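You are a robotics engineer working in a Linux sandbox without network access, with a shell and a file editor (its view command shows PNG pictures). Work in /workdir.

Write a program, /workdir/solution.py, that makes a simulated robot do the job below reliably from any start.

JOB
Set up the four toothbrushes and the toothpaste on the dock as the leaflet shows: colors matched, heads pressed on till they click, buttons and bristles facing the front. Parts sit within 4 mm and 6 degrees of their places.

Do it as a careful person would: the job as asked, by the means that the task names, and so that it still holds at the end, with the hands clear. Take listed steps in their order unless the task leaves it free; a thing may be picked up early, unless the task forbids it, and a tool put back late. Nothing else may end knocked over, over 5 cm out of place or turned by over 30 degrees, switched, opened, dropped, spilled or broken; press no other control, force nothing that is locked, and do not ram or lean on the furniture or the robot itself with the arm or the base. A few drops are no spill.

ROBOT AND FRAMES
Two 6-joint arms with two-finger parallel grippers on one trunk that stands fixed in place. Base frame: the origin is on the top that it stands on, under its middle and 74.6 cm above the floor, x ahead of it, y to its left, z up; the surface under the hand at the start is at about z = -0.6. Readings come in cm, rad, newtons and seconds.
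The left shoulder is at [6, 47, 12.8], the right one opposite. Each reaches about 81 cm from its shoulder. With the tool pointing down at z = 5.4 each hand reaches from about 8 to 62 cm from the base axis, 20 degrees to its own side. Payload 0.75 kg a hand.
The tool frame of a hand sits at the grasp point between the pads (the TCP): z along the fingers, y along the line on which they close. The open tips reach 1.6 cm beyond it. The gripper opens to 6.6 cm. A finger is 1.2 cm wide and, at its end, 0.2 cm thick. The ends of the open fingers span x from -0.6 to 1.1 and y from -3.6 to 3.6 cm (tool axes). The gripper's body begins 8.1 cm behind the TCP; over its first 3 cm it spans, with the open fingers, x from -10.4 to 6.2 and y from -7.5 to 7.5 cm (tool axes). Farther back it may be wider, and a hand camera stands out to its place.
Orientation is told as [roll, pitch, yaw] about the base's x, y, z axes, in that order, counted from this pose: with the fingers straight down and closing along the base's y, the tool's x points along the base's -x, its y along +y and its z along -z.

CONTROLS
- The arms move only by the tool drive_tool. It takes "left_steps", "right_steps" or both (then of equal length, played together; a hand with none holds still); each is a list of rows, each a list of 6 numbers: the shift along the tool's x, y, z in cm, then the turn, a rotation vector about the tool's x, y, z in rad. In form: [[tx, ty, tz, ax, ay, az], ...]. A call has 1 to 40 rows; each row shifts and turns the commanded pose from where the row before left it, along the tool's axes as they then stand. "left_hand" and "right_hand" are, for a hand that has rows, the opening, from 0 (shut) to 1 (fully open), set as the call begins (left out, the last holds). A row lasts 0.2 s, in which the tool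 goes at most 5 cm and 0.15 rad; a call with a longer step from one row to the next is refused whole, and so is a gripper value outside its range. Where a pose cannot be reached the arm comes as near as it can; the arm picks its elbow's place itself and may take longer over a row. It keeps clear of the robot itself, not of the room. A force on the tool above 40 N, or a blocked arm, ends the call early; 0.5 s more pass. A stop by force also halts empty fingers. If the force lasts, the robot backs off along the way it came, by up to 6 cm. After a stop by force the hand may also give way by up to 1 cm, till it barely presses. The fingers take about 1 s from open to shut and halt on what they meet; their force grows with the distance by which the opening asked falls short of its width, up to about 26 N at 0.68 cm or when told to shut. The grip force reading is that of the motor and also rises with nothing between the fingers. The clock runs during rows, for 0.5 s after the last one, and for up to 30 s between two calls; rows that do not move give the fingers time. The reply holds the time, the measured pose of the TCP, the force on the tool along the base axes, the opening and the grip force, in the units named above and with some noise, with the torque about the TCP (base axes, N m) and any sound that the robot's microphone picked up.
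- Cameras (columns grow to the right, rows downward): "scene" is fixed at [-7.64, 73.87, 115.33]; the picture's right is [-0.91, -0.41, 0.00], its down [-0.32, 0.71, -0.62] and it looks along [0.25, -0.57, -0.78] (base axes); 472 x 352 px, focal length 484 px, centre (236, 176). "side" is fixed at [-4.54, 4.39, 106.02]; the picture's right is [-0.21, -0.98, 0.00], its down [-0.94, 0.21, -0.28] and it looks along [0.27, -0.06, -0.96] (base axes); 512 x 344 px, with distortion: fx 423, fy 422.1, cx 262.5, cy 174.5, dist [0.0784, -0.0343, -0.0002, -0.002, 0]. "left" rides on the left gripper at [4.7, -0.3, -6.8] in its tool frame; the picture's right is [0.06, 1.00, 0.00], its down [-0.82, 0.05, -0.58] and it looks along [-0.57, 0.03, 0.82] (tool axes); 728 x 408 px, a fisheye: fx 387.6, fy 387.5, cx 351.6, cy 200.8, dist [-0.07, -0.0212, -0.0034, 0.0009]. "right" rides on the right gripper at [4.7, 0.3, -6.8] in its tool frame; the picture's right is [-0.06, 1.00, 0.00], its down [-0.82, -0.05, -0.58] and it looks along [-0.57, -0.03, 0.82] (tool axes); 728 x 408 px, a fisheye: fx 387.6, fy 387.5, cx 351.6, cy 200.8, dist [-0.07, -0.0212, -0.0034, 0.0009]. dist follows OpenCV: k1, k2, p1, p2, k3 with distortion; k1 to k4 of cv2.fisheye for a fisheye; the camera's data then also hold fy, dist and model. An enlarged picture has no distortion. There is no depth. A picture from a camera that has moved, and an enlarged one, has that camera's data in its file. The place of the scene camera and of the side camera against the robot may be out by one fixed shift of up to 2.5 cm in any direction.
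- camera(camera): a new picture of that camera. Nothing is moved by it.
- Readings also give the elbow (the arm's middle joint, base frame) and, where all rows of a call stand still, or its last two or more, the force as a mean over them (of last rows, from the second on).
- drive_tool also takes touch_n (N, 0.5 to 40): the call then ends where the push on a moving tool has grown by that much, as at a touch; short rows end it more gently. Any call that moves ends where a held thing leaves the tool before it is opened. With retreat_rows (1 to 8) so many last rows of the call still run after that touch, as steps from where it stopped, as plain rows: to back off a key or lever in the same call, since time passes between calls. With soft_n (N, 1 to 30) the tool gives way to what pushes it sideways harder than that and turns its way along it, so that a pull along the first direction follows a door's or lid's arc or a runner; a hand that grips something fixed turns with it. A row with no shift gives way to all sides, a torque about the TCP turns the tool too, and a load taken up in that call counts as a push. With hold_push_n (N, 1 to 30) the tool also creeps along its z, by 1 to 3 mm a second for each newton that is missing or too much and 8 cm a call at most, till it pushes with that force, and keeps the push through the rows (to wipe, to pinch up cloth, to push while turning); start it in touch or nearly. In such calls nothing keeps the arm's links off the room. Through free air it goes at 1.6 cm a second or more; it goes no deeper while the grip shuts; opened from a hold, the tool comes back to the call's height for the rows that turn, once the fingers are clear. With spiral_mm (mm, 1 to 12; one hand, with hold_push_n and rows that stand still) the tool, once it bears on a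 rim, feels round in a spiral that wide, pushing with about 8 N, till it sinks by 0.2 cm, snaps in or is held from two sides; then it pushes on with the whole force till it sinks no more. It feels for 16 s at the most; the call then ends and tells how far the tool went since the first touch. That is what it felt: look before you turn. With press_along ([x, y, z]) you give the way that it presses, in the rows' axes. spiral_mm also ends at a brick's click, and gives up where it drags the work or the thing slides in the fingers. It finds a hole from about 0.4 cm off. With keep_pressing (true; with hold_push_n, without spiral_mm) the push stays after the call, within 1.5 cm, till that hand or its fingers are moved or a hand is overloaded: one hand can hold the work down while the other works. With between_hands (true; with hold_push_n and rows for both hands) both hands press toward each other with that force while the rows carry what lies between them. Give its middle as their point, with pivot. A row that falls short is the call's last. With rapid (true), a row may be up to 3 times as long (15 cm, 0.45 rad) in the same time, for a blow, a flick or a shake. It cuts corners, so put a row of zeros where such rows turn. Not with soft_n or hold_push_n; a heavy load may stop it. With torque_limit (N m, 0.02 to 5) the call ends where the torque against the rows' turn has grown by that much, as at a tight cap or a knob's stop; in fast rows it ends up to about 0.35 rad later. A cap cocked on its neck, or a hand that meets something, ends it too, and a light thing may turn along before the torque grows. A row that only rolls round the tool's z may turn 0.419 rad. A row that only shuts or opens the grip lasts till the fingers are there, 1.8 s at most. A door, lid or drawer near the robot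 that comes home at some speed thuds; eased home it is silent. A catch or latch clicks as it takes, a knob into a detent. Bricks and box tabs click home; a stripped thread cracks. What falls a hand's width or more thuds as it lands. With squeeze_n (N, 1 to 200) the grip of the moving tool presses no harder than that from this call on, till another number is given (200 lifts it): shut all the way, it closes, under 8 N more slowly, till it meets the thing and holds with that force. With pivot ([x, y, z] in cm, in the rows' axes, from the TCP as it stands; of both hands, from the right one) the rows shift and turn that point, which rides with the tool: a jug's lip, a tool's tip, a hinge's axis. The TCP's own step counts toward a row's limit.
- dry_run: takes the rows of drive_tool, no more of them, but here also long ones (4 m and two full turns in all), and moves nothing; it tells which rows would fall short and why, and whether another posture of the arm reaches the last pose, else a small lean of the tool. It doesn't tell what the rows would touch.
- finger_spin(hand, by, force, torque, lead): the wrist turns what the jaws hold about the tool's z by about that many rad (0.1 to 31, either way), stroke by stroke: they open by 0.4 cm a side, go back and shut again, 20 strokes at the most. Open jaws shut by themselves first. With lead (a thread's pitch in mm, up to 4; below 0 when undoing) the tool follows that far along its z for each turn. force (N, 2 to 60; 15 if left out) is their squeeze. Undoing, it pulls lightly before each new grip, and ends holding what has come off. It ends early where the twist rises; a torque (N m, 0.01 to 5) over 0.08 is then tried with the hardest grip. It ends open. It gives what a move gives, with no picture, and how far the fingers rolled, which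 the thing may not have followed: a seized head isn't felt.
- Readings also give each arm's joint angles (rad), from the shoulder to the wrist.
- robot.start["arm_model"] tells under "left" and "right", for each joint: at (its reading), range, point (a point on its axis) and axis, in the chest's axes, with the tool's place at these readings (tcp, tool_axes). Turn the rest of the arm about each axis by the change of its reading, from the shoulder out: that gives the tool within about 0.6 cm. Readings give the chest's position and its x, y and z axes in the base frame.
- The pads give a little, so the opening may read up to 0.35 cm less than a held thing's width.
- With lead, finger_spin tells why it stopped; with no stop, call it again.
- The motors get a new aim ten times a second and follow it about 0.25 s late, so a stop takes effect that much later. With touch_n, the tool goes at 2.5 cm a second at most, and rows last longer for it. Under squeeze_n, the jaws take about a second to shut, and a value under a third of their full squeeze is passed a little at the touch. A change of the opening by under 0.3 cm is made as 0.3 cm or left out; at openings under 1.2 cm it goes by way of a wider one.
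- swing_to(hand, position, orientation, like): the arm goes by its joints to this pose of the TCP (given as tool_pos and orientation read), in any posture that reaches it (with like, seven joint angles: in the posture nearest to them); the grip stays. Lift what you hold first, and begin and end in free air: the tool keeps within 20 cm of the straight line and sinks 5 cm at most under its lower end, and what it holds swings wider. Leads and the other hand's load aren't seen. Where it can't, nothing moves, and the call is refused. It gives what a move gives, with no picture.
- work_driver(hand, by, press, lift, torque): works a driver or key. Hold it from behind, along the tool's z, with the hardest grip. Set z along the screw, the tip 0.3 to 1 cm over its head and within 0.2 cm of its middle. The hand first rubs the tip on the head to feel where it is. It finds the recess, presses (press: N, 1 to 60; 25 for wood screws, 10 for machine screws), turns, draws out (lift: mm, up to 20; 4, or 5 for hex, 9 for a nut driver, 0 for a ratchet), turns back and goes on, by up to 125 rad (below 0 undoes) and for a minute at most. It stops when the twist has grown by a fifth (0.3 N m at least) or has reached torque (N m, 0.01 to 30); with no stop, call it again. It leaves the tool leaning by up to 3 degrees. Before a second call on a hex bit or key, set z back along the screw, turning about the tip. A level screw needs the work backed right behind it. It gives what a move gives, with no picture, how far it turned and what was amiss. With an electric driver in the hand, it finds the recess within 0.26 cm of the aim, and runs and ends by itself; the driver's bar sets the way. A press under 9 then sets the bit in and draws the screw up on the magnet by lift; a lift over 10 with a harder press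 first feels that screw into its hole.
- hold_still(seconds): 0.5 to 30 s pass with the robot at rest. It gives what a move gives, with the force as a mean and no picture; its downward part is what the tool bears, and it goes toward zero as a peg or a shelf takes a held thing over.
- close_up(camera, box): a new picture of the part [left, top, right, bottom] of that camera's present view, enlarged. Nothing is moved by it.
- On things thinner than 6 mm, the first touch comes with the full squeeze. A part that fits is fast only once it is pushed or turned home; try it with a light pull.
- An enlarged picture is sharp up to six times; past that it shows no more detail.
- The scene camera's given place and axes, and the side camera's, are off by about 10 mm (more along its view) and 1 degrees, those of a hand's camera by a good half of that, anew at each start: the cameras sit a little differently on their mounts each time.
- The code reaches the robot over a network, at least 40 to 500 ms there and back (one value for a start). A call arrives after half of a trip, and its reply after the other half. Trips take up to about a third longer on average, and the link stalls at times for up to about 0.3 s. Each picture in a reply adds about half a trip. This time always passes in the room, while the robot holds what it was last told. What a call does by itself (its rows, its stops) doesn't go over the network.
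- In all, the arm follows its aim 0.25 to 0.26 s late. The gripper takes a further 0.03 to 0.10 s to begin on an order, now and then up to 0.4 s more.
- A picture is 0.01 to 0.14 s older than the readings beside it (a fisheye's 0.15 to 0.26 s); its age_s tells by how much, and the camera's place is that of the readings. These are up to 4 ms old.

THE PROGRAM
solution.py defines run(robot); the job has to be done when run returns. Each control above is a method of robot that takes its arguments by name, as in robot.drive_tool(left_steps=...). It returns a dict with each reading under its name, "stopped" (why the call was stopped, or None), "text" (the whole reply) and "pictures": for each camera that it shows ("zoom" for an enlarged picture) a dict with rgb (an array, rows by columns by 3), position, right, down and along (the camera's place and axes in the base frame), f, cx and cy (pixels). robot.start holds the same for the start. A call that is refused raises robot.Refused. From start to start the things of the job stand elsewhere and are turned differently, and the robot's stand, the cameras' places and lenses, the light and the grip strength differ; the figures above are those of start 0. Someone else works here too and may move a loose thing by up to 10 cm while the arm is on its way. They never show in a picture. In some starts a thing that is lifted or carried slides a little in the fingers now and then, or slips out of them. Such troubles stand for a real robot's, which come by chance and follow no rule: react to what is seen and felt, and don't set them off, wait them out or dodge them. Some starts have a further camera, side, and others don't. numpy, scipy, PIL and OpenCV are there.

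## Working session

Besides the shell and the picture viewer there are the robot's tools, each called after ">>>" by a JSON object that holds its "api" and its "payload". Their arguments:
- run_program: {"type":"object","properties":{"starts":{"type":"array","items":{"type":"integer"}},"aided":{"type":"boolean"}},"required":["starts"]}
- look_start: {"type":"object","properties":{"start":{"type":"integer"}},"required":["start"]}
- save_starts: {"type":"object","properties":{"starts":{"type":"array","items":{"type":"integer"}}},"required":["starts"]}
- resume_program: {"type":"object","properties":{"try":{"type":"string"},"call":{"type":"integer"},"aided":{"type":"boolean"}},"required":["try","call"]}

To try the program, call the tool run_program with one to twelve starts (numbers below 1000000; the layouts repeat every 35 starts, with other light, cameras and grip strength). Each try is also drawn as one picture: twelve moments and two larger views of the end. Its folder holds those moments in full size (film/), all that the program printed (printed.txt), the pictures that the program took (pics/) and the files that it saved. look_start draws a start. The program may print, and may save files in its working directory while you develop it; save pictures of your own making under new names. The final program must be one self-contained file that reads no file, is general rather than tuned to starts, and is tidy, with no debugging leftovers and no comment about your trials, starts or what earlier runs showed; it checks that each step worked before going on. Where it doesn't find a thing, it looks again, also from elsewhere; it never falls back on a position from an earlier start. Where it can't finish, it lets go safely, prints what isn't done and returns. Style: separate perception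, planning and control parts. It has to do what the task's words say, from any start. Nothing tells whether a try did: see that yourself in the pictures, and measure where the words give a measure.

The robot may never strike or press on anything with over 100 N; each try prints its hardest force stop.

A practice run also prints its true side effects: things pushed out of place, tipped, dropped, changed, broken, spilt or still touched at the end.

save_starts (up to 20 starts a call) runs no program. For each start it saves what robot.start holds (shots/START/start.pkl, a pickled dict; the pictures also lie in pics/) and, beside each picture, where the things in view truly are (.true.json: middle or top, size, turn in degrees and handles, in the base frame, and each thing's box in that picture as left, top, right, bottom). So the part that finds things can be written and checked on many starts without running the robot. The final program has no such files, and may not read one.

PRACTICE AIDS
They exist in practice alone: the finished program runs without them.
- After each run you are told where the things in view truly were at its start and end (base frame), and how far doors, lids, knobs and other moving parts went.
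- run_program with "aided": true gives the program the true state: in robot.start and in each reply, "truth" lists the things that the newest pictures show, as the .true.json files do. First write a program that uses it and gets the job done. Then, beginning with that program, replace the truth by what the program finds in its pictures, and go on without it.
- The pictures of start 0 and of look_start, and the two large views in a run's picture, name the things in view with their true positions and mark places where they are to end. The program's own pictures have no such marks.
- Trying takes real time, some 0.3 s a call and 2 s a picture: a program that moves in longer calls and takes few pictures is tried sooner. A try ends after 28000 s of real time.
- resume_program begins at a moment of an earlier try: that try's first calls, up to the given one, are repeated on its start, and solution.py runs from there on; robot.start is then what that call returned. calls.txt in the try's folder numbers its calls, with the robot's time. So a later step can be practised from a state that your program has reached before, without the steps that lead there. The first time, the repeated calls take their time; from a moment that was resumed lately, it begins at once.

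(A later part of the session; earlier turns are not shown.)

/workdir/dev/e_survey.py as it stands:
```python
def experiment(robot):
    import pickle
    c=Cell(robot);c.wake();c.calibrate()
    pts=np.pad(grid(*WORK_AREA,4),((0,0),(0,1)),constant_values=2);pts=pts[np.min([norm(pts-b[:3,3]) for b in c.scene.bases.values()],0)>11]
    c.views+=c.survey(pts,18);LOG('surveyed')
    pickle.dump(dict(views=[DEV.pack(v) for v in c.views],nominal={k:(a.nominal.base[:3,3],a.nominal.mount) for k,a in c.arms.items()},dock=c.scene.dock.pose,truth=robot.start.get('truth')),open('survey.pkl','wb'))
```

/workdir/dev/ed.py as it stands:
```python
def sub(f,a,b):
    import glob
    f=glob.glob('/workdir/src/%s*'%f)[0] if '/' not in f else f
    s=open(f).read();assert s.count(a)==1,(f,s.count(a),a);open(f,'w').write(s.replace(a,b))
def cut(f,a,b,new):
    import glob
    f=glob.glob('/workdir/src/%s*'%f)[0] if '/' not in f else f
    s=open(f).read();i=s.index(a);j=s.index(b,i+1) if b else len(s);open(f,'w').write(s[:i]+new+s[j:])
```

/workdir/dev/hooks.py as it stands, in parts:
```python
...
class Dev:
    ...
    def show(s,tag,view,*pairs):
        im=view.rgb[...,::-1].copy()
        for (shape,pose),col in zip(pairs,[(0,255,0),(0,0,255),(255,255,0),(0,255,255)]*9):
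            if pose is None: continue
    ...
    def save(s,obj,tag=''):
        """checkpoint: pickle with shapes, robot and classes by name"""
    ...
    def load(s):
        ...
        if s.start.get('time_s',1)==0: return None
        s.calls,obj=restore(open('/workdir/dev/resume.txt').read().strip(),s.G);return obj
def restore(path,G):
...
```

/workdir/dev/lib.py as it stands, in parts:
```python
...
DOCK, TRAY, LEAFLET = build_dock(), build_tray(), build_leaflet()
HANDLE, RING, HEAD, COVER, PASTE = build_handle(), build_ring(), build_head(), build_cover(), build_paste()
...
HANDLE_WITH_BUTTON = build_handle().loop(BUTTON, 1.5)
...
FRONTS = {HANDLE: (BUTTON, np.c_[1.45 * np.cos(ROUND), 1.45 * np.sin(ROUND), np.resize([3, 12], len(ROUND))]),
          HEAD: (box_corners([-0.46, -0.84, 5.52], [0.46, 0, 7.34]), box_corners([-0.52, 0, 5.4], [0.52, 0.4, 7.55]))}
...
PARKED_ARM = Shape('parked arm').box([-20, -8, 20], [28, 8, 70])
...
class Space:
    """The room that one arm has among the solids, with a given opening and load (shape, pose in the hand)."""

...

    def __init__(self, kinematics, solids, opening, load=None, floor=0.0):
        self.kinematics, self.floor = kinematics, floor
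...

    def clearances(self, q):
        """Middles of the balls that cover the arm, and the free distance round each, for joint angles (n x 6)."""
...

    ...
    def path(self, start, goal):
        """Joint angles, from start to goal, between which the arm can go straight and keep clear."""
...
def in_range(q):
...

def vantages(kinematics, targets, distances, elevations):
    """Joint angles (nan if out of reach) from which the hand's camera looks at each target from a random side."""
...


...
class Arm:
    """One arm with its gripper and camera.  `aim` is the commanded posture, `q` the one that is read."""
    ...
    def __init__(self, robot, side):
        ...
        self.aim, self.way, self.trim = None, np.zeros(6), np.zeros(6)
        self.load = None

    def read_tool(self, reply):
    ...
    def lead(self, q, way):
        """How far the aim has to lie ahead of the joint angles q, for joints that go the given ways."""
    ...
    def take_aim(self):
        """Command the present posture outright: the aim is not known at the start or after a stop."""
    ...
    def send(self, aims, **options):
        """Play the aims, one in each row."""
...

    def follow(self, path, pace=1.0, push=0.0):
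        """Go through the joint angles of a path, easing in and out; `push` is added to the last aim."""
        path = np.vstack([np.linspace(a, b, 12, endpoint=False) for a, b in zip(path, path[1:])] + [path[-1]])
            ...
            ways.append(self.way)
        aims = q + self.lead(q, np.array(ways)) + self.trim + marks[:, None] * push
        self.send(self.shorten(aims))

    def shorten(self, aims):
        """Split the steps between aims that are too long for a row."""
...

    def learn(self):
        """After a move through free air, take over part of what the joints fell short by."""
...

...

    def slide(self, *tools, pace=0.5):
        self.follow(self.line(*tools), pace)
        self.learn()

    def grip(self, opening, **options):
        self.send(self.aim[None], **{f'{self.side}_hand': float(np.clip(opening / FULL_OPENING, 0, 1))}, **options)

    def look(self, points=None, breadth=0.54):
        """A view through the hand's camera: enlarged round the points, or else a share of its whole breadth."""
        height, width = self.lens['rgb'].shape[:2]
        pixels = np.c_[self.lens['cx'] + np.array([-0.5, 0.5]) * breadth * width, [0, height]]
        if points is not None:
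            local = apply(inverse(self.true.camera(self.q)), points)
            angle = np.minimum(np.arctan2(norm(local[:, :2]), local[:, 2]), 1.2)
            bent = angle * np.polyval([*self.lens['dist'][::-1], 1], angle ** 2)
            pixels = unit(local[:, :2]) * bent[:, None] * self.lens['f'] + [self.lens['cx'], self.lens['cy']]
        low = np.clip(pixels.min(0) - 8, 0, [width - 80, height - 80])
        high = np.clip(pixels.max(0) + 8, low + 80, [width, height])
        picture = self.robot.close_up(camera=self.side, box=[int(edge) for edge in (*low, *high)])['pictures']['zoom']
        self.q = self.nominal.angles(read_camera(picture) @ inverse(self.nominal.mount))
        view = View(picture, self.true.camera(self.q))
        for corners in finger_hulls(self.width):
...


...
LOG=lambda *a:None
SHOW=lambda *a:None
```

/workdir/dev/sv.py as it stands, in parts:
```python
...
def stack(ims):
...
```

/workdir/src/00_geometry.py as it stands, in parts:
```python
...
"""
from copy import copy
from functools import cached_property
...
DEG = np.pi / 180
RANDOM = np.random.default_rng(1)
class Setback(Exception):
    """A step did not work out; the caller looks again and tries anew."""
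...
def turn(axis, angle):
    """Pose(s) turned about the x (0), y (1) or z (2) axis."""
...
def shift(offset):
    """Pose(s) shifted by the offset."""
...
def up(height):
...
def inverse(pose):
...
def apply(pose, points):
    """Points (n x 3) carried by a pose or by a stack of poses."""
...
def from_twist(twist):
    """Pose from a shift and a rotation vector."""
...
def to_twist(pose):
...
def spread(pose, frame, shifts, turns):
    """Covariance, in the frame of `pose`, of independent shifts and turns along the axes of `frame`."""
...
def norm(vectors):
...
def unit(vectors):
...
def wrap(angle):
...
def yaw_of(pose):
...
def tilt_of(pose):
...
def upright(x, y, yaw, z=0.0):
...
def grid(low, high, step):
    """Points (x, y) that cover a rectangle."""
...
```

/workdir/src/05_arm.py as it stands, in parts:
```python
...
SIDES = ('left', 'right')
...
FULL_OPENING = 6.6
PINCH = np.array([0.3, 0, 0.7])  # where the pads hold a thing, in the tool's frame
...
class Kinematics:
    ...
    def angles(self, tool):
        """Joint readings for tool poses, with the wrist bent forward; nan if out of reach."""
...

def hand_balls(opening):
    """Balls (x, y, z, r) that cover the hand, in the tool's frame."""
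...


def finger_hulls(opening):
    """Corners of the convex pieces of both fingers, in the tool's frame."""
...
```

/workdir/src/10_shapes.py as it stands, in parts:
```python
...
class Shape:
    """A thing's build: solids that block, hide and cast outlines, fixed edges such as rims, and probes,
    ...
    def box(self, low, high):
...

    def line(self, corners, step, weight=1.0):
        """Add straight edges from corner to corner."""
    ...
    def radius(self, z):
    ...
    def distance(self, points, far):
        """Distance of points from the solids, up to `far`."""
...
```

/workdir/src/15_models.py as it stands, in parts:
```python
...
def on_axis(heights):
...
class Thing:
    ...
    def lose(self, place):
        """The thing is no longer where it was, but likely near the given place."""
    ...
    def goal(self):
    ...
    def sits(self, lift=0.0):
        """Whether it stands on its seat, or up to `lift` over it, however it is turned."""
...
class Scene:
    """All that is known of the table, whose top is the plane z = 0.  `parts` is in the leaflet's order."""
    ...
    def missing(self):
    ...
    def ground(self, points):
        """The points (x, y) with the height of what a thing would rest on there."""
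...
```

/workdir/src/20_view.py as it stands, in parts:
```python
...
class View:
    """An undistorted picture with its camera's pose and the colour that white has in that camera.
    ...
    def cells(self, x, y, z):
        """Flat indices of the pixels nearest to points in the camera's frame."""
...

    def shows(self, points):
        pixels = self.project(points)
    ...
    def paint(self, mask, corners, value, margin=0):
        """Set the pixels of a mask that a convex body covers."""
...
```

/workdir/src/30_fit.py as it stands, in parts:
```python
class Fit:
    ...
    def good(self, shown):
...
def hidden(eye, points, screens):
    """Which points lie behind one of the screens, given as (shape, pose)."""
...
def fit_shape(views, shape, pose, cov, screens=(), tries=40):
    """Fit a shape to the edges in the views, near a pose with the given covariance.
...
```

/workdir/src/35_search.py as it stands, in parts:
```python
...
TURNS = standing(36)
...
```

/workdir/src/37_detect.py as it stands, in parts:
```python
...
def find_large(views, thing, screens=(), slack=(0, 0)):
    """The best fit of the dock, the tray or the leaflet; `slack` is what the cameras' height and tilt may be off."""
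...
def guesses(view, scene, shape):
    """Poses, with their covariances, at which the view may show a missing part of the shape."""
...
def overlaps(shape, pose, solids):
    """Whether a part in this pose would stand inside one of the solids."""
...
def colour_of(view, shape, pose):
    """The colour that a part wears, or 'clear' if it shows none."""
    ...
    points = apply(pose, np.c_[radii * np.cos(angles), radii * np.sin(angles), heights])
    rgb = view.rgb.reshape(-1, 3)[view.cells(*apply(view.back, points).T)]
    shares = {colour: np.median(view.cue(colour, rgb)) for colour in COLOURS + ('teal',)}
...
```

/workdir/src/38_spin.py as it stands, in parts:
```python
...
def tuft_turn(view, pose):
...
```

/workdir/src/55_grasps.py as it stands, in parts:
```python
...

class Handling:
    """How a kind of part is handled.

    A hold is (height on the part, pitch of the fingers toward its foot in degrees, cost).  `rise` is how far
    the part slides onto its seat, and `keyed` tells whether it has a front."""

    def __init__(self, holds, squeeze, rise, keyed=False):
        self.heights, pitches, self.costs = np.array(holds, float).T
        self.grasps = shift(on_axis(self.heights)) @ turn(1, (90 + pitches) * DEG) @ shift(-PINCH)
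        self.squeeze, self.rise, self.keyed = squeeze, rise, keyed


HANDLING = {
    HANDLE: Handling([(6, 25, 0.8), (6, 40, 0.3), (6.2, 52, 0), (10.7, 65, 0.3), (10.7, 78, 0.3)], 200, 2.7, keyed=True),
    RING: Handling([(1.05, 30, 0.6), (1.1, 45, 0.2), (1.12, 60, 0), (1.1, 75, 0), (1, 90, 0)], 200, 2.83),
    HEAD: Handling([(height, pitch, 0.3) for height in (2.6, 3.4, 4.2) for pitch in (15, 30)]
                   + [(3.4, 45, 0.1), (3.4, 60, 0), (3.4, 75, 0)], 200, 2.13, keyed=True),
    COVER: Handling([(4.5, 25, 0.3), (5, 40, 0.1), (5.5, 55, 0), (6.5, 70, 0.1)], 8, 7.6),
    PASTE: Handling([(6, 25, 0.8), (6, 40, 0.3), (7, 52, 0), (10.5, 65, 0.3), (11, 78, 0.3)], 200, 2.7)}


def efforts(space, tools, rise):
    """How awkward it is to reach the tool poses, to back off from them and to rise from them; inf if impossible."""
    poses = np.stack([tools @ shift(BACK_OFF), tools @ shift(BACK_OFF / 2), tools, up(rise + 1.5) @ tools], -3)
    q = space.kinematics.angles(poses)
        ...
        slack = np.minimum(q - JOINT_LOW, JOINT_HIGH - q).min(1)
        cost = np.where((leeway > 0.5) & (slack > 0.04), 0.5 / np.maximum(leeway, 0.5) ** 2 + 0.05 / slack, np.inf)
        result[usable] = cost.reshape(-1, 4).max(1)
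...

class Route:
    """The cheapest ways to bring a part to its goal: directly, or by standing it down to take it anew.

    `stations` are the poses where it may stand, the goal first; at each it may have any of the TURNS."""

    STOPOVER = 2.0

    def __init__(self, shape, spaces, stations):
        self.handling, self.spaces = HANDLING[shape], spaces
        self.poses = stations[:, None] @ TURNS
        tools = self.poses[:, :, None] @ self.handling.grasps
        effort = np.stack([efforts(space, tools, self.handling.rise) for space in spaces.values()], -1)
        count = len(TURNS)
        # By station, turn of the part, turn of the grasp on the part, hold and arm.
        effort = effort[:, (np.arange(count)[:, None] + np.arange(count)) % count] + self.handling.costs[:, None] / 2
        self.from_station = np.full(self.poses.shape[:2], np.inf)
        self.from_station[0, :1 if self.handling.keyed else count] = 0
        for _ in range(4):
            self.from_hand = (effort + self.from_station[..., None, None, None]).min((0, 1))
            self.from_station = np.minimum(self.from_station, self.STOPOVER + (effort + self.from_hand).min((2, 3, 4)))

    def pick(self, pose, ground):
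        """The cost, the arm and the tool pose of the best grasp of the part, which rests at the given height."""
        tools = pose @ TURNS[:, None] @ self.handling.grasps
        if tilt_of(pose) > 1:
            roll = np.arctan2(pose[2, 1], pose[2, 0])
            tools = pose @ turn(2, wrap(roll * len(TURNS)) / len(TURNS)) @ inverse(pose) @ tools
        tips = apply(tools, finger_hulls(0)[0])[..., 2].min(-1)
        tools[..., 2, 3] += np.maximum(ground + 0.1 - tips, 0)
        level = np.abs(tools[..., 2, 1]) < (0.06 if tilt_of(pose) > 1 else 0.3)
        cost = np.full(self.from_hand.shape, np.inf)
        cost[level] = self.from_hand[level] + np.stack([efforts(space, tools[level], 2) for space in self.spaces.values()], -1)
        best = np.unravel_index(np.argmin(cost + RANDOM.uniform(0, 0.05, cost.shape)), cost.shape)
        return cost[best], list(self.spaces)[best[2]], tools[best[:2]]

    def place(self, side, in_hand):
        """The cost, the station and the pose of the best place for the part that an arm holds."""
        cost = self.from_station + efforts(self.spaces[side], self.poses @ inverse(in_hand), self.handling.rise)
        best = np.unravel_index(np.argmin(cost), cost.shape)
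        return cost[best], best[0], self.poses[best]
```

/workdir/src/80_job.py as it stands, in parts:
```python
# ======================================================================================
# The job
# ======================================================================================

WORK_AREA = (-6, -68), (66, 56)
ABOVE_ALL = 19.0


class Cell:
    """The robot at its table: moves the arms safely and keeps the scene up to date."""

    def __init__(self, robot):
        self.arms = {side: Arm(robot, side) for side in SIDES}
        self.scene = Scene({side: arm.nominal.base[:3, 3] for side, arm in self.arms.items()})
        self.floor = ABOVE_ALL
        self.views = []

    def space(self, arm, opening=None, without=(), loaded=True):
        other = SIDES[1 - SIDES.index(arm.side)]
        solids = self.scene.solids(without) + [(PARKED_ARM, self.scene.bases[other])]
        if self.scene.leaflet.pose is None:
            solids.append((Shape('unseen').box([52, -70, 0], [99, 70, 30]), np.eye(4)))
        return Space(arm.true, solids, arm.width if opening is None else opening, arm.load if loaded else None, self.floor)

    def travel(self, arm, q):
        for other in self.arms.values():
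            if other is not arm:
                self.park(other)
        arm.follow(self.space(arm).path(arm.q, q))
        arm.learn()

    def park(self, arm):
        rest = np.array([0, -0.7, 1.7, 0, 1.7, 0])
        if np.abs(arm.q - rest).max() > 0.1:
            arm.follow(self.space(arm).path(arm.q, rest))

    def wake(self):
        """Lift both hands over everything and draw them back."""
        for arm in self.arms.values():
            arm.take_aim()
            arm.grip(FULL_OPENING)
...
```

```bash
cd /workdir && PYTHONPATH=dev python3 - <<'E'
from ed import *
# ---- arm geometry
cut('05','def hand_balls','def finger_hulls','''def hand_balls(opening, closing=None):
    """Balls (x, y, z, r) in the tool's frame that cover the hand, and its fingertips' way to a smaller opening."""
    finger = np.array([[0, 0.12, 1.42, 0.2], [0.6, 0.12, 1.42, 0.2], [-0.15, 0.3, 0.9, 0.35], [0.65, 0.3, 0.9, 0.35],
                       [-0.35, 0.5, 0.1, 0.5], [0.7, 0.5, 0.1, 0.5], [-0.6, 0.85, -1, 0.75], [0.8, 0.85, -1, 0.75],
                       [-1, 1.3, -2.5, 1.05], [1, 1.3, -2.5, 1.05], [-1.6, 1.65, -4.5, 1.3], [1.9, 1.65, -4.5, 1.3],
                       [-0.9, 1.7, -6.7, 1.4], [1.1, 1.7, -6.7, 1.4]])
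    half = np.vstack([finger + [0, opening / 2, 0, 0], finger[:4] + [0, (closing or opening) / 2, 0, 0],
                      [[-0.6, 6.3, -8.9, 1.7], [0.9, 6.3, -8.9, 1.7], [0.1, 3.4, -9, 2.2], [-9.7, 1, -11.1, 1.9]]])
    middle = [[5.1, 0, -8.2, 1.2], [3.2, 0, -8.5, 0.8], [-6.7, 0, -12.3, 2.5], [-0.4, 0, -11.3, 3.6],
              [0, 0, -15.5, 3.7], [0, 0, -20, 4]]
    return np.vstack([half, half * [1, -1, 1, 1], middle])


''')
sub('50','''with a given opening and load (shape, pose in the hand).''','''its hand and load being covered by the given balls.''')
cut('50','    def __init__(self, kinematics, solids','    def clearances','''    def __init__(self, kinematics, solids, balls, floor):
        self.kinematics, self.balls, self.floor = kinematics, balls, floor
        self.solids = [(shape, inverse(pose)) for shape, pose in solids]

''')
cut('50','def vantages',None,'''def vantages(space, targets, distances, elevations):
    """Random postures with room round the arm, from which its camera looks roughly at one of the targets."""
    found, count = np.zeros((0, 6)), 1500
    for stretch in (1, 1, 1.2, 1.5):
        camera = (shift(RANDOM.choice(targets, count)) @ turn(2, RANDOM.uniform(-np.pi, np.pi, count))
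                  @ turn(0, np.pi / 2 + RANDOM.uniform(*elevations, count) * DEG) @ turn(2, RANDOM.normal(0, 0.45, count))
                  @ shift(on_axis(-stretch * RANDOM.uniform(*distances, count)))
                  @ turn(0, RANDOM.normal(-0.12, 0.15, count)) @ turn(1, RANDOM.normal(0, 0.2, count)))
        q = space.kinematics.angles(camera @ inverse(space.kinematics.mount))
        found = np.vstack([found, q[space.room(q) > 2]])
        if len(found) > 150 / stretch ** 4:
            break
    return found


def cheapest(costs):
    """The index of the least cost."""
    if not np.isfinite(costs).any():
        raise Setback('no posture serves')
    return np.unravel_index(np.argmin(costs), costs.shape)
''')
cut('55','class Handling','def efforts','''class Handling:
    """How a kind of part is handled.

    A hold is (height on the part, pitch of the fingers toward its foot in degrees, cost).  The fingers come with
    `opening` and meet the part at about `width`.  `rise` is how far the part slides onto its seat, `aside` how far
    toward the front it is started, and `lift` how far over the seat it stays till it is pressed."""

    def __init__(self, holds, opening, width, rise, squeeze=200, aside=0.0, lift=0.0):
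        heights, pitches, self.costs = np.array(holds, float).T
        self.grasps = shift(on_axis(heights)) @ turn(1, (90 + pitches) * DEG) @ shift(-PINCH)
        self.opening, self.width, self.squeeze = opening, width, squeeze
        self.rise, self.aside, self.lift = rise, aside, lift


HANDLING = {
    HANDLE: Handling([(6, 25, 0.8), (6, 40, 0.3), (6.2, 52, 0), (10.7, 65, 0.4), (10.7, 78, 0.4)], 5.2, 2.8, 2.78),
    RING: Handling([(1.05, 30, 0.6), (1.1, 45, 0.2), (1.12, 60, 0), (1.1, 75, 0), (1, 90, 0)], 4.2, 2.5, 2.83),
    HEAD: Handling([(height, pitch, 0.3) for height in (2.6, 3.4, 4.2) for pitch in (15, 30)]
                   + [(3.4, 45, 0.1), (3.4, 60, 0), (3.4, 75, 0)], 2.6, 0.9, 2.13, lift=1.2),
    COVER: Handling([(4.5, 25, 0.3), (5, 40, 0.1), (5.5, 55, 0), (6.5, 70, 0.1)], 4.8, 2.5, 7.6, squeeze=8, aside=0.15),
    PASTE: Handling([(6, 25, 0.8), (6, 40, 0.3), (7, 52, 0), (10.5, 65, 0.3), (11, 78, 0.3)], 5.8, 3.5, 2.78)}


''')
cut('55','class Route',None,'''class Route:
    """The cheapest ways to bring a part to its goal: directly, or by standing it down to take it anew.

    `stations` are the poses where it may stand, the goal first; at each it may have any of the TURNS."""

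    STOPOVER = 3.0

    def __init__(self, shape, spaces, stations):
        self.handling, self.spaces = HANDLING[shape], spaces
        self.poses = stations[:, None] @ TURNS
        tools = self.poses[:, :, None] @ self.handling.grasps
        effort = np.stack([efforts(space, tools, self.handling.rise + 1.5) for space in spaces.values()], -1)
        count = len(TURNS)
        # By station, turn of the part, turn of the grasp on the part, hold and arm.
        effort = effort[:, (np.arange(count)[:, None] + np.arange(count)) % count] + self.handling.costs[:, None] / 2
        left_to_turn = np.abs(wrap(np.arange(count) * 2 * np.pi / count)) * (shape in FRONTS)
        self.from_station = np.full(self.poses.shape[:2], np.inf)
        self.from_station[0] = 1.5 * (left_to_turn > 0) + 0.8 * left_to_turn
        for _ in range(3):
            self.from_hand = (effort + self.from_station[..., None, None, None]).min((0, 1))
            self.from_station[1:] = self.STOPOVER + (effort[1:] + self.from_hand).min((2, 3, 4))

    def pick(self, pose, ground):
        """The cost, the arm and the tool pose of the best grasp of the part, which rests at the given height."""
        lies = tilt_of(pose) > 1
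        roll = wrap(np.arctan2(pose[2, 1], pose[2, 0]) * len(TURNS)) / len(TURNS) * lies
        # The closing fingers line up a part that lies a little askew between them.
        skews = np.array([0, -10, 10, -20, 20] if lies else [0]) * DEG
        tools = pose @ turn(2, roll) @ TURNS[:, None] @ self.handling.grasps
        pinches = shift(apply(tools, PINCH[None])[..., 0, :])
        tools = pinches @ turn(2, skews[:, None, None]) @ inverse(pinches) @ tools
        tips = apply(tools, finger_hulls(0)[0])[..., 2].min(-1)
        tools[..., 2, 3] += np.maximum(ground + 0.1 - tips, 0)
        level = np.abs(tools[..., 2, 1]) < (0.06 if lies else 0.3)
        cost = np.full(level.shape + (len(self.spaces),), np.inf)
        cost[level] = np.stack([efforts(space, tools[level], 3.5) for space in self.spaces.values()], -1)
        cost += self.from_hand + self.handling.costs[:, None] / 2 + 25 * skews[:, None, None, None] ** 2
        best = cheapest(cost + RANDOM.uniform(0, 0.05, cost.shape))
        return cost[best], list(self.spaces)[best[3]], tools[best[:3]]

    def place(self, side, in_hand):
        """Whether the best place for the part that an arm holds is its goal, and the part's pose there."""
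        effort = efforts(self.spaces[side], self.poses @ inverse(in_hand), self.handling.rise + 1.5, 0.3)
        best = cheapest(np.minimum(self.from_station, 99) + effort)
        return best[0] == 0, self.poses[best]


def plan_twist(spaces, handling, pose, angle):
    """The arm and tool pose with which to turn a standing part by an angle, and how much of it this grasp can do."""
    tools = pose @ TURNS[:, None] @ handling.grasps
    effort = np.stack([efforts(space, tools, -handling.lift) for space in spaces.values()], -1) + handling.costs[:, None]
    step = 2 * np.pi / len(TURNS)
    strokes = np.minimum(np.arange(1, abs(angle) // step + 2) * step, abs(angle))
    worst = np.maximum.accumulate([np.roll(effort, -index * int(np.sign(angle)), 0) for index in range(len(strokes) + 1)])
    rest = abs(angle) - strokes
    best = cheapest(worst[1:] + (1.5 * (rest > 0) + 2 * rest)[:, None, None, None] + RANDOM.uniform(0, 0.05, effort.shape))
    return list(spaces)[best[3]], tools[best[1:3]], np.sign(angle) * strokes[best[0]]


def free_spots(scene, count):
    """Poses on the table, in front of the robot and apart from each other, that have the most room round them."""
    places = np.pad(grid((13, -30), (42, 31), 2), ((0, 0), (0, 1)))
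    room = np.min([shape.distance(apply(inverse(pose), places + [0, 0, 0.5]), 9) for shape, pose in scene.solids()], 0)
    worth = np.where(room > 3.5, room - 0.15 * np.abs(places[:, 1]), -np.inf)
    spots = []
    while len(spots) < count and np.isfinite(worth).any():
        place = places[np.argmax(worth)]
        spots.append(shift(place))
        worth[norm(places - place) < 9] = -np.inf
    return spots
''')
sub('55','def efforts(space, tools, rise):','def efforts(space, tools, rise, least=0.5):')
sub('55','up(rise + 1.5) @ tools','up(rise) @ tools')
sub('55','np.where((leeway > 0.5) & (slack > 0.04), 0.5 / np.maximum(leeway, 0.5) ** 2 + 0.05 / slack, np.inf)','np.where((leeway > least) & (slack > 0.08 * least), 0.5 / np.maximum(leeway, least) ** 2 + 0.05 / slack, np.inf)')
# ---- control
sub('70',"        self.load = None\n","        self.white = np.ones(3)\n        self.load = self.in_hand = None\n")
sub('70',"def follow(self, path, pace=1.0, push=0.0):","def follow(self, path, pace=1.0):")
sub('70',"; `push` is added to the last aim","")
sub('70','''        aims = q + self.lead(q, np.array(ways)) + self.trim + marks[:, None] * push
        self.send(self.shorten(aims))
''','''        self.send(self.shorten(q + self.lead(q, np.array(ways)) + self.trim))
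        self.trim = np.clip(self.trim + 0.6 * np.clip(path[-1] - self.q, -0.008, 0.008), -0.025, 0.025)
''')
cut('70','    def learn(','    def line(','')
cut('70','    def slide(','    def grip(','''    def slide(self, *tools, pace=0.5):
        self.follow(self.line(*tools), pace)

    def settle(self, tool, point=PINCH, pace=0.3, within=0.1):
        """Go straight to a tool pose, and again till a point that rides with the tool is where it should be."""
        for _ in range(3):
            self.slide(tool, pace=pace)
            if norm(apply(tool - self.tool, point[None])[0]) < within:
                break

    def bear_down(self, tool, force):
        """Aim so that the hand, held in this pose, presses straight down with the force (N)."""
        q = self.true.angles(tool)
        heights = self.true.tool(q + np.vstack([np.eye(6), np.zeros(6)]) * 1e-4)[:, 2, 3]
        torque = force * (heights[6] - heights[:6]) * 100
        self.way = np.sign(self.true.angles(up(-0.1) @ tool) - q) * (force > 0)
        self.send(np.linspace(self.aim, q + self.lead(q, self.way) + self.trim + self.SAG * torque, 4)[1:])

''')
sub('70','''    def look(self''','''    def balls(self):
        """Balls that cover the hand as it is, with its load."""
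        balls = hand_balls(self.width)
        if self.load:
            heights = np.arange(0.35, self.load.shape.height, 1.0)
            balls = np.vstack([balls, np.c_[apply(self.in_hand, on_axis(heights)), self.load.shape.radius(heights)]])
        return balls

    def sees(self, q, points):
        """Which points the camera has in its picture, past the fingers and the load, from each of the postures."""
        window = View({'rgb': np.zeros((114, 142, 3)), 'f': 100, 'cx': 71, 'cy': 57}, self.true.mount, self.white)
        for corners in finger_hulls(self.width) + ([apply(self.in_hand, self.load.shape.corners)] if self.load else []):
            window.paint(window.free, corners, 0)
        return window.shows(apply(inverse(self.true.tool(q)), points))

    def look(self''')
sub('70',"View(picture, self.true.camera(self.q))","View(picture, self.true.camera(self.q), self.white)")
open('/workdir/src/80_job.py','w').write('''# ======================================================================================
# The robot at its table: moving about and looking
# ======================================================================================

ABOVE_ALL = 19.0
UPWARD = np.array([0, 0, 1.0])


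def around(points, margin):
    """The points, each moved by the margin in all six directions."""
    return (points[:, None] + margin * np.vstack([np.eye(3), -np.eye(3)])).reshape(-1, 3)


class Cell:
    """Moves the arms safely and keeps the scene up to date."""

    REST = np.array([0, -0.7, 1.7, 0, 1.7, 0])

    def __init__(self, robot):
        self.arms = {side: Arm(robot, side) for side in SIDES}
        self.scene = Scene({side: arm.nominal.base[:3, 3] for side, arm in self.arms.items()})

    def space(self, arm, balls=None, without=()):
        """An arm's room; while a thing is missing, the hand has to stay above all."""
        other = SIDES[1 - SIDES.index(arm.side)]
        solids = self.scene.solids(without) + [(PARKED_ARM, self.scene.bases[other])]
        if self.scene.leaflet.pose is None:
            solids.append((Shape('unseen').box([52, -70, 0], [99, 70, 30]), np.eye(4)))
        return Space(arm.true, solids, arm.balls() if balls is None else balls, ABOVE_ALL * bool(self.scene.missing()))

    def travel(self, arm, q):
        if not in_range(q):
            raise Setback(f'the {arm.side} arm cannot reach there')
        if np.abs(q - arm.q).max() > 0.01:
            for other in self.arms.values():
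                if other is not arm:
                    self.park(other)
            arm.follow(self.space(arm).path(arm.q, q), 0.8 if arm.load else 1)

    def park(self, arm):
        if np.abs(arm.q - self.REST).max() > 0.1:
            arm.follow(self.space(arm).path(arm.q, self.REST))

    def open_wide(self, arm):
        """Take empty fingers out of their camera's way."""
        if not arm.load and arm.width < 6 and self.space(arm, hand_balls(FULL_OPENING)).room(arm.q[None])[0] > 1:
            arm.grip(FULL_OPENING)

    def wake(self):
        """Lift both hands over everything and draw them back."""
        for arm in self.arms.values():
            arm.take_aim()
            arm.grip(FULL_OPENING)
            inward = (arm.true.base - arm.tool)[:3, 3] * [1, 1, 0]
            rise = max(30 - arm.tool[2, 3], 1)
            arm.slide(shift(unit(inward) * max(norm(inward) - 30, 0) + [0, 0, rise]) @ arm.tool, pace=1)

    def calibrate(self):
        """Sight the dock from many sides with each hand, to learn where the hands and cameras truly are.

        Returns the views that were taken."""
        calibration = Calibration({side: arm.nominal for side, arm in self.arms.items()})
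        dock, taken, hint = self.scene.dock, [], np.array([31.0, 4, 0])
        plate = DOCK.probes[:, :2].reshape(-1, 3)
        for side, arm in self.arms.items():
            sightings, whites = calibration.sightings[side], []
            for attempt in range(40):
                if dock.pose is None:
                    targets = hint + RANDOM.normal(0, min(1.5 * attempt, 9), (1, 3)) * [1, 1, 0]
                    q = vantages(self.space(arm), targets, (36, 42), (40, 88))
                    cost = arm.true.camera(q)[:, 2, 2] - 3 * arm.sees(q, around(targets, 12)).mean(1)
                else:
                    q = vantages(self.space(arm), dock.middle[None], (26, 40), (40, 88))
                    cost = (0.5 * norm(q - arm.q) - 25 * arm.sees(q, apply(dock.pose, plate)).mean(1)
                            - np.linalg.slogdet(calibration.doubt(side, q) + calibration.NOISE)[1])
                self.travel(arm, q[cheapest(cost + RANDOM.normal(0, 0.3 * (attempt - len(sightings)), len(q)))])
                view = arm.look(breadth=0.74)
                taken.append((view, arm, arm.q))
                fits = [find_large([view], dock, slack=(1.1, 0.06))] if len(sightings) < 3 else []
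                if dock.pose is not None:
                    doubt = calibration.doubt(side, arm.q) + 9 * calibration.NOISE
                    fits.append(fit_shape([view], DOCK, dock.pose, doubt, tries=80))
                fit = max(fits, key=lambda fit: fit.score)
                LOG('cal', side, len(q), fit.score, fit.shown)
                if fit.good(0.5):
                    hint = fit.pose[:3, 3]
                if fit.score > 0.65 and fit.shown > (0.9 if len(sightings) < 3 else 0.6):
                    calibration.add_dock(side, arm.q, view, fit)
                    whites.extend(view.pixels_at(apply(fit.pose, plate)))
                    if len(sightings) == 9:
                        calibration.add_fingertips(side, [view for view, _, _ in taken[-9:]])
                    dock.pose = calibration.dock_pose() if any(calibration.sightings.values()) else None
                    for each in self.arms.values():
                        each.true = calibration.kinematics(each.side)
                if len(sightings) == 9:
                    arm.white[:] = np.median(whites, 0)
                    break
            else:
                raise Setback('the dock was not found')
        for view, arm, q in taken:
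            view.place(arm.true.camera(q))
        LOG('state', calibration.state, 'cost', (calibration.misfits(calibration.state) ** 2).sum() / 2)
        return [view for view, _, _ in taken]

    def search(self, views=()):
        """Look from ever new places, first where the missing things are likeliest, till all are found."""
        scene, views = self.scene, list(views)
        points = np.pad(grid(*WORK_AREA, 4), ((0, 0), (0, 1)), constant_values=2)
        seen = np.zeros(len(points))
        for _ in range(45):
            for thing in (scene.dock, scene.leaflet, scene.tray):
                if thing.pose is None and views:
                    fit = find_large(views[-12:], thing, scene.screens())
                    LOG('large', thing.name, fit.score, fit.shown)
                    thing.pose = fit.pose if fit.score > 0.5 and fit.shown > 0.5 else None
            if not scene.missing():
                return
            worth = 0.2 ** seen * sum(np.exp(-norm(points - [30, 0, 0]) / 30) if thing.last_place is None else
                                      np.exp(-norm((points - thing.last_place)[:, :2]) / 9) for thing in scene.missing())
            arm = self.overlook(points, worth)
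            views.append(arm.look())
            seen += (arm.sees(arm.q[None], points)[0] * sharpness(points, views[-1].eye)
                     * np.where(hidden(views[-1].eye, points, scene.screens()), 0.5, 1))
            SHOW('search', views[-1], (TRAY, scene.tray.pose), (LEAFLET, scene.leaflet.pose))
            if all(thing in scene.parts for thing in scene.missing()):
                self.spot(arm, views[-1])
        if scene.missing():
            raise Setback('not found: ' + ', '.join(thing.name for thing in scene.missing()))

    def overlook(self, points, worth):
        """Bring a camera to where it sees the points that are worth most; return its arm."""
        options = []
        for arm in self.arms.values():
            targets = RANDOM.choice(points, 200, p=worth / worth.sum())
            for q in vantages(self.space(arm), targets, (28, 42), (45, 75))[None]:
                gain = (arm.sees(q, points) * sharpness(points, arm.true.camera(q)[:, None, :3, 3])) @ worth
                options += zip(gain * (1 - 0.1 * norm(q - arm.q)), [arm] * len(q), q)
        _, arm, q = options[cheapest(np.array([-option[0] for option in options]))[0]]
        self.travel(arm, q)
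        self.open_wide(arm)
        return arm

    def spot(self, arm, view):
        """Look closely wherever a view may show a missing part, and note the parts that are there."""
        scene = self.scene
        for shape in (PASTE, HANDLE, RING, HEAD, COVER):
            kind = [part for part in scene.parts if part.shape is shape and not part.held and not part.done]
            for pose, cov in guesses(view, scene, shape):
                if all(part.pose is not None for part in kind) or overlaps(shape, pose, scene.solids([scene.tray])):
                    continue
                rough = fit_shape([view], shape, pose, cov, scene.screens(), tries=16)
                if rough.score < 0.4 or rough.shown < 0.7:
                    continue
                close = arm.look(around(apply(rough.pose, shape.corners), 0.5))
                fit = fit_shape([close], shape, rough.pose, cov / 2, scene.screens())
                colour = colour_of(close, shape, fit.pose) if fit.good(0.7) else None
                LOG('  guess', shape.name, tilt_of(pose) > 1, rough.score, fit.score, fit.shown, colour, fit.pose[:3, 3])
                SHOW('guess %s %.2f' % (shape.name, fit.score), close, (shape, fit.pose))
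                alike = [part for part in kind if part.colour == colour]
                if alike:
                    part = min(alike, key=lambda part: part.pose is not None)
                    part.pose, part.front_known = fit.pose, False

    def sight(self, thing, points, arms=None, near=None, side=UPWARD, cone=45 * DEG):
        """Bring a camera to where it sees points of a thing well, if it can from within a cone round one side
        and close to the posture `near`; return its arm."""
        middle, screens, options = points.mean(0), self.scene.screens([thing]), []
        for arm in arms or self.arms.values():
            first = arm.q if near is None else near
            q = np.vstack([first, vantages(self.space(arm), middle[None], (16, 28), (15, 85))])
            eyes = arm.true.camera(q)[:, :3, 3]
            cost = ((0.4 if near is None else 2) * norm(q - first) + 8 * (1 - arm.sees(q, points).mean(1))
                    + 0.15 * np.maximum(norm(eyes - middle) - 22, 0)
                    + 5 * np.maximum(np.arccos(unit(eyes - middle) @ unit(side)) - cone, 0))
            options += [(cost[index] + 8 * hidden(eyes[index], points, screens).mean(), arm, q[index])
                        for index in np.argsort(cost)[:30]]
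        _, arm, q = min(options, key=lambda option: option[0])
        self.travel(arm, q)
        return arm

    def refit(self, view, thing, slack=0.3):
        """Update a thing's pose from a view, if it shows there; it is lost if it plainly does not."""
        screens = self.scene.screens([thing]) + [(arm.load.shape, arm.tool @ arm.in_hand)
                                                 for arm in self.arms.values() if arm.load]
        fit = fit_again(view, thing, screens, slack)
        LOG('  refit', thing.name, fit.score, fit.shown, (fit.pose - thing.pose)[:3, 3], 'tilt %.1f' % (tilt_of(fit.pose) / DEG), DEV.compare(thing, fit.pose))
        SHOW('refit', view, (thing.shape, fit.pose))
        if fit.good(0.25):
            thing.pose = fit.pose
        elif fit.score < 0.3 and fit.shown > 0.7 and not thing.done:
            thing.lose(thing.middle)
        return fit.good(0.25)

    def examine(self, thing):
        """Make sure that a thing, and all that is near it, still is where it was."""
        side, cone = UPWARD, (45 if tilt_of(thing.pose) < 1 else 25) * DEG
        for _ in range(3):
            arm = self.sight(thing, thing.corners, side=side, cone=cone)
            self.open_wide(arm)
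            nearby = [other for other in self.scene.parts + [self.scene.tray]
                      if other is not thing and other.pose is not None and not other.done
                      and other.shape.distance(apply(inverse(other.pose), thing.middle[None]), 20)[0] < 10]
            if nearby:
                view = arm.look(around(np.vstack([other.corners for other in nearby]), 1))
                for other in nearby:
                    self.refit(view, other)
            if self.refit(arm.look(around(thing.corners, 1)), thing, 0.5):
                return
            if thing.pose is None:
                break
            side, cone = np.r_[unit(RANDOM.normal(size=2)), 1], 20 * DEG
        else:
            thing.lose(thing.middle)
        raise Setback(f'the {thing.name} is not where it was')

    def find_front(self, part):
        """Turn a handle's or head's pose to where its button or bristles are, as far as they can be seen."""
        shape, stands = part.shape, tilt_of(part.pose) < 1
        evidence, last_eye = np.zeros(len(TURNS)), np.zeros(3)
        for attempt in range(4 if stands else 1):
            side, cone = UPWARD, 70 * DEG
            if stands and (attempt or part.front_known):
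                side, cone = (0.45, 32 * DEG) if shape is HANDLE else (1.8, 42 * DEG)
                side = side * UPWARD - part.pose[:3, 1]
            arm = self.sight(part, around(apply(part.pose, FRONTS[shape][0]), 0.8), side=side, cone=cone)
            view = arm.look(part.corners)
            if norm(view.eye - last_eye) < 1 or not self.refit(view, part, 0.15):
                return
            last_eye = view.eye
            evidence += front_evidence(view, shape, part.colour, part.pose)
            best = np.argmax(evidence + 0.01 * sum(np.roll(evidence, index) for index in range(-8, 9)))
            found = evidence[best] > 0.25
            LOG('  front', attempt, best, evidence[best], evidence[0])
            if not part.front_known or (found and 1 < best < len(TURNS) - 1):
                part.pose, evidence, part.front_known = part.pose @ TURNS[best], np.roll(evidence, -best), False
            angle = fine_turn(view, shape, part.pose, self.scene.screens([part])) if found else None
            if angle is not None:
                part.pose, part.front_known = part.pose @ turn(2, angle), True
                LOG('  fine', angle / DEG, DEV.compare(part, part.pose))
                return
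''')
sub('80','''            for q in vantages(self.space(arm), targets, (28, 42), (45, 75))[None]:
                gain = (arm.sees(q, points) * sharpness(points, arm.true.camera(q)[:, None, :3, 3])) @ worth
                options += zip(''','''            q = vantages(self.space(arm), targets, (28, 42), (45, 75))
            gain = (arm.sees(q, points) * sharpness(points, arm.true.camera(q)[:, None, :3, 3])) @ worth
            options += zip(''')
sub('50','def cheapest','''def sharpness(points, eye):
    """How well a camera makes out things at these points, from 0 to 1."""
    return np.minimum(1, 40 / norm(points - eye)) ** 3


def cheapest''')
sub('20','    def shows(','''    def pixels_at(self, points):
        return self.rgb.reshape(-1, 3)[self.cells(*apply(self.back, points).T)]

    def shows(''')
sub('37',"view.rgb.reshape(-1, 3)[view.cells(*apply(view.back, points).T)]","view.pixels_at(points)")
open('/workdir/src/38_spin.py','a').write('''

def fine_turn(view, shape, pose, screens):
    """The small turn that brings a part's pose onto its front; None if the view does not serve for that."""
    patch = apply(pose, FRONTS[shape][0])
    x, y, z = unit(view.eye - patch.mean(0)) @ pose[:3, :3]
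    LOG('  from', np.arctan2(x, -y) / DEG, np.arcsin(z) / DEG)
    if not view.shows(patch).all() or hidden(view.eye, patch, screens).any():
        return None
    if shape is HEAD:
        return tuft_turn(view, pose) if z > 0.3 and y < 0.4 else None
    if -y < abs(x) or z > 0.82:
        return None
    fit = fit_shape([view], HANDLE_WITH_BUTTON, pose, spread(pose, pose, 0.03, [0.003, 0.003, 0.1]), screens)
    return yaw_of(inverse(pose) @ fit.pose)
''')
open('/workdir/src/90_job.py','w').write('''# ======================================================================================
# The job
# ======================================================================================

class Job(Cell):
    """Takes, places, turns and presses the parts."""

    SQUARE = 2.5 * DEG

    def spaces_for(self, part):
        handling = HANDLING[part.shape]
        return {side: self.space(arm, hand_balls(handling.opening, handling.width), [part])
                for side, arm in self.arms.items()}

    def routes(self, part):
        """The direct route to a part's goal, then the one that may stop over on the table."""
        for count in (0, 4):
            yield Route(part.shape, self.spaces_for(part), np.array([part.goal] + free_spots(self.scene, count)))

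    def take(self, arm, part, tool):
        """Close the fingers on a part, after a last look from close by."""
        handling, planned, middle = HANDLING[part.shape], part.pose, part.middle
        if abs(arm.width - handling.opening) > 0.3:
            arm.grip(handling.opening)
        self.travel(arm, arm.true.angles(tool @ shift(BACK_OFF)))
        if not self.refit(arm.look(around(part.corners, 0.5)), part, 0.25) or norm(part.middle - middle) > 0.8:
            raise Setback(f'the {part.name} has moved')
        tool = part.pose @ inverse(planned) @ tool
        arm.settle(tool, pace=0.4, within=0.12)
        LOG('  at', to_twist(inverse(tool) @ arm.tool))
        arm.grip(0, squeeze_n=handling.squeeze)
        LOG('  shut', arm.width, arm.reply[arm.side + '_grasp_force'])
        if abs(arm.width - handling.width) > 0.6:
            arm.grip(handling.opening)
            arm.slide(arm.tool @ shift(BACK_OFF))
            raise Setback(f'the fingers missed the {part.name}')
        arm.load, arm.in_hand = part, centred(inverse(arm.tool) @ part.pose)
        part.held, part.pose = True, None

    def check_hold(self, arm):
        """See how the load sits in the fingers."""
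        part = arm.load
        view = arm.look(around(apply(arm.tool @ arm.in_hand, part.shape.corners), 0.5))
        fit = fit_in_hand(view, part.shape, arm.tool, arm.in_hand)
        LOG('  hold', fit.score, fit.shown, arm.width, to_twist(inverse(arm.tool @ shift(PINCH)) @ fit.pose @ inverse(arm.in_hand) @ shift(PINCH)), DEV.compare(part, fit.pose))
        SHOW('hold', view, (part.shape, fit.pose))
        if not fit.good(0.1):
            raise Setback(f'the {part.name} does not sit well in the fingers')
        arm.in_hand = inverse(arm.tool) @ fit.pose

    def release(self, arm, pose):
        """Let go of the load, which should come to rest in the given pose; back off and see whether it did."""
        part = arm.load
        arm.load, part.held, part.pose = None, False, pose
        arm.grip(HANDLING[part.shape].opening)
        arm.slide(arm.tool @ shift(BACK_OFF))
        view = arm.look(around(part.corners, 2))
        if part.support.shape is HANDLE and part.sits(2):
            self.refit(view, part.support, 0.15)
        if not self.refit(view, part, 0.2) and part.pose is not None:
            self.examine(part)

    def pick(self, part):
        self.examine(part)
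        if part.shape in FRONTS and not part.front_known:
            self.find_front(part)
        if self.scene.missing():
            raise Setback(f'something near the {part.name} has moved')
        plan = None
        for route in self.routes(part):
            with suppress(Setback):
                plan = route.pick(part.pose, self.scene.ground(part.middle[None])[0, 2])
                if plan[0] < 6.5:
                    break
        if plan is None:
            raise Setback(f'the {part.name} cannot be taken where it is')
        arm, tool = self.arms[plan[1]], plan[2]
        LOG('PICK', part.name, *plan[:2], len(route.poses), 'pitch', np.arcsin(-tool[2, 2]) / DEG, tool[:3, 3], arm.true.angles(tool))
        self.take(arm, part, tool)
        arm.slide(up(3.5) @ arm.tool, pace=0.3)
        self.check_hold(arm)
        return arm, route

    def put(self, arm, route):
        """Bring the load to its seat, or else to the best spot on the table."""
        part, handling = arm.load, HANDLING[arm.load.shape]
        at_goal, target = route.place(arm.side, arm.in_hand)
        rise, lift = (handling.rise, handling.lift) if at_goal else (0.5, -0.1)
        LOG('PUT', part.name, at_goal, yaw_of(inverse(part.goal) @ target) / DEG, arm.true.angles(target @ inverse(arm.in_hand)))

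        def tool_at(height):
            aside = -part.goal[:3, 1] * handling.aside * (height > 3)
            return shift(aside) @ target @ up(height) @ inverse(arm.in_hand)

        if at_goal:
            support, before = part.support, part.support.pose
            mouth = around(apply(part.goal, on_axis([1, 2.8])), 2 if support.shape is DOCK else 0.6)
            self.sight(support, mouth, [arm], arm.true.angles(tool_at(rise + 1.3)), cone=90 * DEG)
            if not self.refit(arm.look(around(mouth, 8 if support.shape is DOCK else 4)), support, 0.2):
                self.examine(support)
            target = support.pose @ inverse(before) @ target
        self.travel(arm, arm.true.angles(tool_at(rise + 1.3)))
        self.check_hold(arm)
        arm.settle(tool_at(rise + 0.35), arm.in_hand[:3, 3], 0.15)
        LOG('  over', to_twist(inverse(target) @ arm.tool @ arm.in_hand))
        for height in [rise - 1] * (rise > lift + 2) + [lift + 0.15]:
            arm.slide(tool_at(height), pace=0.15)
            self.check_hold(arm)
            off = inverse(target @ up(height)) @ arm.tool @ arm.in_hand
            LOG('  down', height, to_twist(off), arm.reply[arm.side + '_force'])
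            if norm(off[:2, 3]) > 0.5 or off[2, 3] > 0.45 or tilt_of(off) > 7 * DEG:
                arm.slide(up(rise + 1.3 - height - off[2, 3]) @ arm.tool, pace=0.3)
                raise Setback(f'the {part.name} did not go home')
        self.release(arm, target @ up(max(lift, 0)))

    def twist(self, part):
        """Turn a part on its seat toward the front; a head that gets there is pressed on."""
        angle = -yaw_of(part.offset) if part.front_known or abs(yaw_of(part.offset)) > 0.5 else 1.0
        side, tool, stroke = plan_twist(self.spaces_for(part), HANDLING[part.shape], part.pose, angle)
        arm = self.arms[side]
        LOG('TWIST', part.name, side, angle / DEG, stroke / DEG, 'pitch', np.arcsin(-tool[2, 2]) / DEG, arm.true.angles(tool))
        self.take(arm, part, tool)
        pose = arm.tool @ arm.in_hand
        arc = pose @ turn(2, np.linspace(0, stroke, 2 + int(abs(stroke) / 0.15))[1:]) @ inverse(arm.in_hand)
        arm.slide(*arc, pace=0.6)
        LOG('  turned', to_twist(inverse(pose @ turn(2, stroke)) @ arm.tool @ arm.in_hand))
        if part.shape is HEAD and abs(angle) < 15 * DEG and stroke == angle:
            part.clicked = self.press(arm, arc[-1])
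            pose[2, 3] = part.goal[2, 3] if part.clicked else (arm.tool @ arm.in_hand)[2, 3]
        self.release(arm, pose @ turn(2, yaw_of(inverse(pose) @ arm.tool @ arm.in_hand)))

    def press(self, arm, tool):
        """Press the held head down harder and harder; tell whether it clicked."""
        clicked = False
        for force in (6, 12, 16, 20, 23, 26, 29, 32):
            arm.bear_down(up(arm.tool[2, 3] - tool[2, 3]) @ tool, force)
            clicked = 'snap' in str(arm.reply.get('heard'))
            LOG('  press', force, to_twist(shift(-tool[:3, 3]) @ arm.tool @ inverse(tool) @ shift(tool[:3, 3])), arm.reply[arm.side + '_force'], arm.width, arm.reply.get('heard'))
            if clicked or arm.tool[2, 3] < tool[2, 3] - 2:
                break
        arm.bear_down(arm.tool, 0)
        return clicked

    def advance(self, part):
        """Do the next thing that a part needs."""
        holder = next((arm for arm in self.arms.values() if arm.load), None)
        if holder and holder.width < 0.3:
            holder.load.lose(holder.tool[:3, 3])
            holder.load = None
        elif self.scene.missing():
            self.search()
        elif holder:
            self.put(holder, list(self.routes(holder.load))[-1])
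        elif not part.sits(HANDLING[part.shape].lift):
            self.put(*self.pick(part))
        elif part.shape not in FRONTS or part.clicked:
            part.done = True
        else:
            self.find_front(part)
            if part.pose is None:
                return
            if part.shape is HANDLE and part.front_known and abs(yaw_of(part.offset)) < self.SQUARE:
                part.done = True
            else:
                self.twist(part)

    def do_step(self, parts):
        """Seat the parts of one of the leaflet's steps, the one with the longest way first."""
        queue = [part for part in parts if not part.done]
        middle = np.mean([part.middle for part in parts if part.pose is not None], 0)
        queue.sort(key=lambda part: -norm(part.goal[:3, 3] - middle))
        for _ in range(25 * len(queue)):
            try:
                self.advance(queue[0])
            except Setback as setback:
                print(f'Trying anew: {setback}')
                LOG('SETBACK', setback)
                queue.append(queue.pop(0))
            if queue[0].done:
                LOG('DONE', queue[0].name, to_twist(queue[0].offset), DEV.save(self, queue[0].name))
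                queue.pop(0)
            if not queue:
                return
        if queue:
            raise Setback('too many tries')
''')
sub('55','def free_spots','''def centred(in_hand):
    """A part's pose in the hand once the closing fingers have brought its axis into their middle plane."""
    in_hand = shift(-PINCH) @ in_hand
    axis = in_hand[:3, 2]
    in_hand = from_twist(np.r_[0, 0, 0, np.cross(axis, unit(axis * [1, 0, 1]))]) @ in_hand
    in_hand[1, 3] = 0
    return shift(PINCH) @ in_hand


def free_spots''')
sub('00',"from copy","from contextlib import suppress\nfrom copy")
E
cat >> dev/hooks.py <<'E'
def compare(s,thing,pose):
    """truth minus estimate, for aided runs"""
    G=s.G
    if not s.truth or getattr(s,'W',None) is None: return ''
    key={'head':'brush head','cover':'head cover'}.get(thing.shape.name,thing.shape.name)
    m=(pose@G['up'](thing.shape.height/2))[:3,3];T=[(G['apply'](s.W,np.array([t['centre']]))[0]-m,t) for t in s.truth if key in t['name']]
    T=[a for a in T if G['norm'](a[0])<2]
    if not T: return ''
    d,t=T[0];return '| T %s tilt %s'%(d.round(2),t['tilt'])+(' dyaw %.1f'%np.degrees(G['wrap'](np.radians(t['yaw'])+G['yaw_of'](s.W)-G['yaw_of'](pose))) if t['tilt']<10 and key in('brush head','handle','dock') else '')
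Dev.compare=compare
E
cat > dev/e_find.py <<'E'
def setup(robot):
    c=DEV.load()
    if c: DEV.W=c.W;return c
    c=Job(robot);c.wake();views=c.calibrate();c.W=None
    if robot.start.get('truth'):
        d=[t for t in robot.start['truth'] if 'dock' in t['name']][0];c.W=c.scene.dock.pose@inverse(upright(*d['centre'][:2],d['yaw']*DEG,d['centre'][2]-2.1))
    DEV.W=c.W
    try: c.search(views)
    finally:
        for p in c.scene.parts: LOG('FOUND',p.name,*([p.middle.round(1),round(tilt_of(p.pose)/DEG),DEV.compare(p,p.pose)] if p.pose is not None else []))
    DEV.save(c,'setup');return c
def experiment(robot): setup(robot)
E
python3 - <<'E'
s=open('/workdir/dev/e_find.py').read()
open('/workdir/dev/e_all.py','w').write(s[:s.index('def experiment')]+'''def experiment(robot):
    c=setup(robot)
    for step in c.scene.steps: c.do_step(step)
    for a in c.arms.values(): c.park(a)
''')
import sys;sys.path.insert(0,'/workdir/dev')
from ed import *
sub('/workdir/dev/hooks.py',"        im=view.rgb[...,::-1].copy()\n","        same=getattr(s,'shown',None) is view if 'shown' in vars(s) else False\n        im=s.im=s.im if same else view.rgb[...,::-1].copy();s.shown=view\n")
sub('/workdir/dev/hooks.py',"getattr(s,'W',None) is None","vars(s).get('W') is None")
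E
python3 dev/build.py e_find && python3 -c "import solution"
```

```text
(no output)
```

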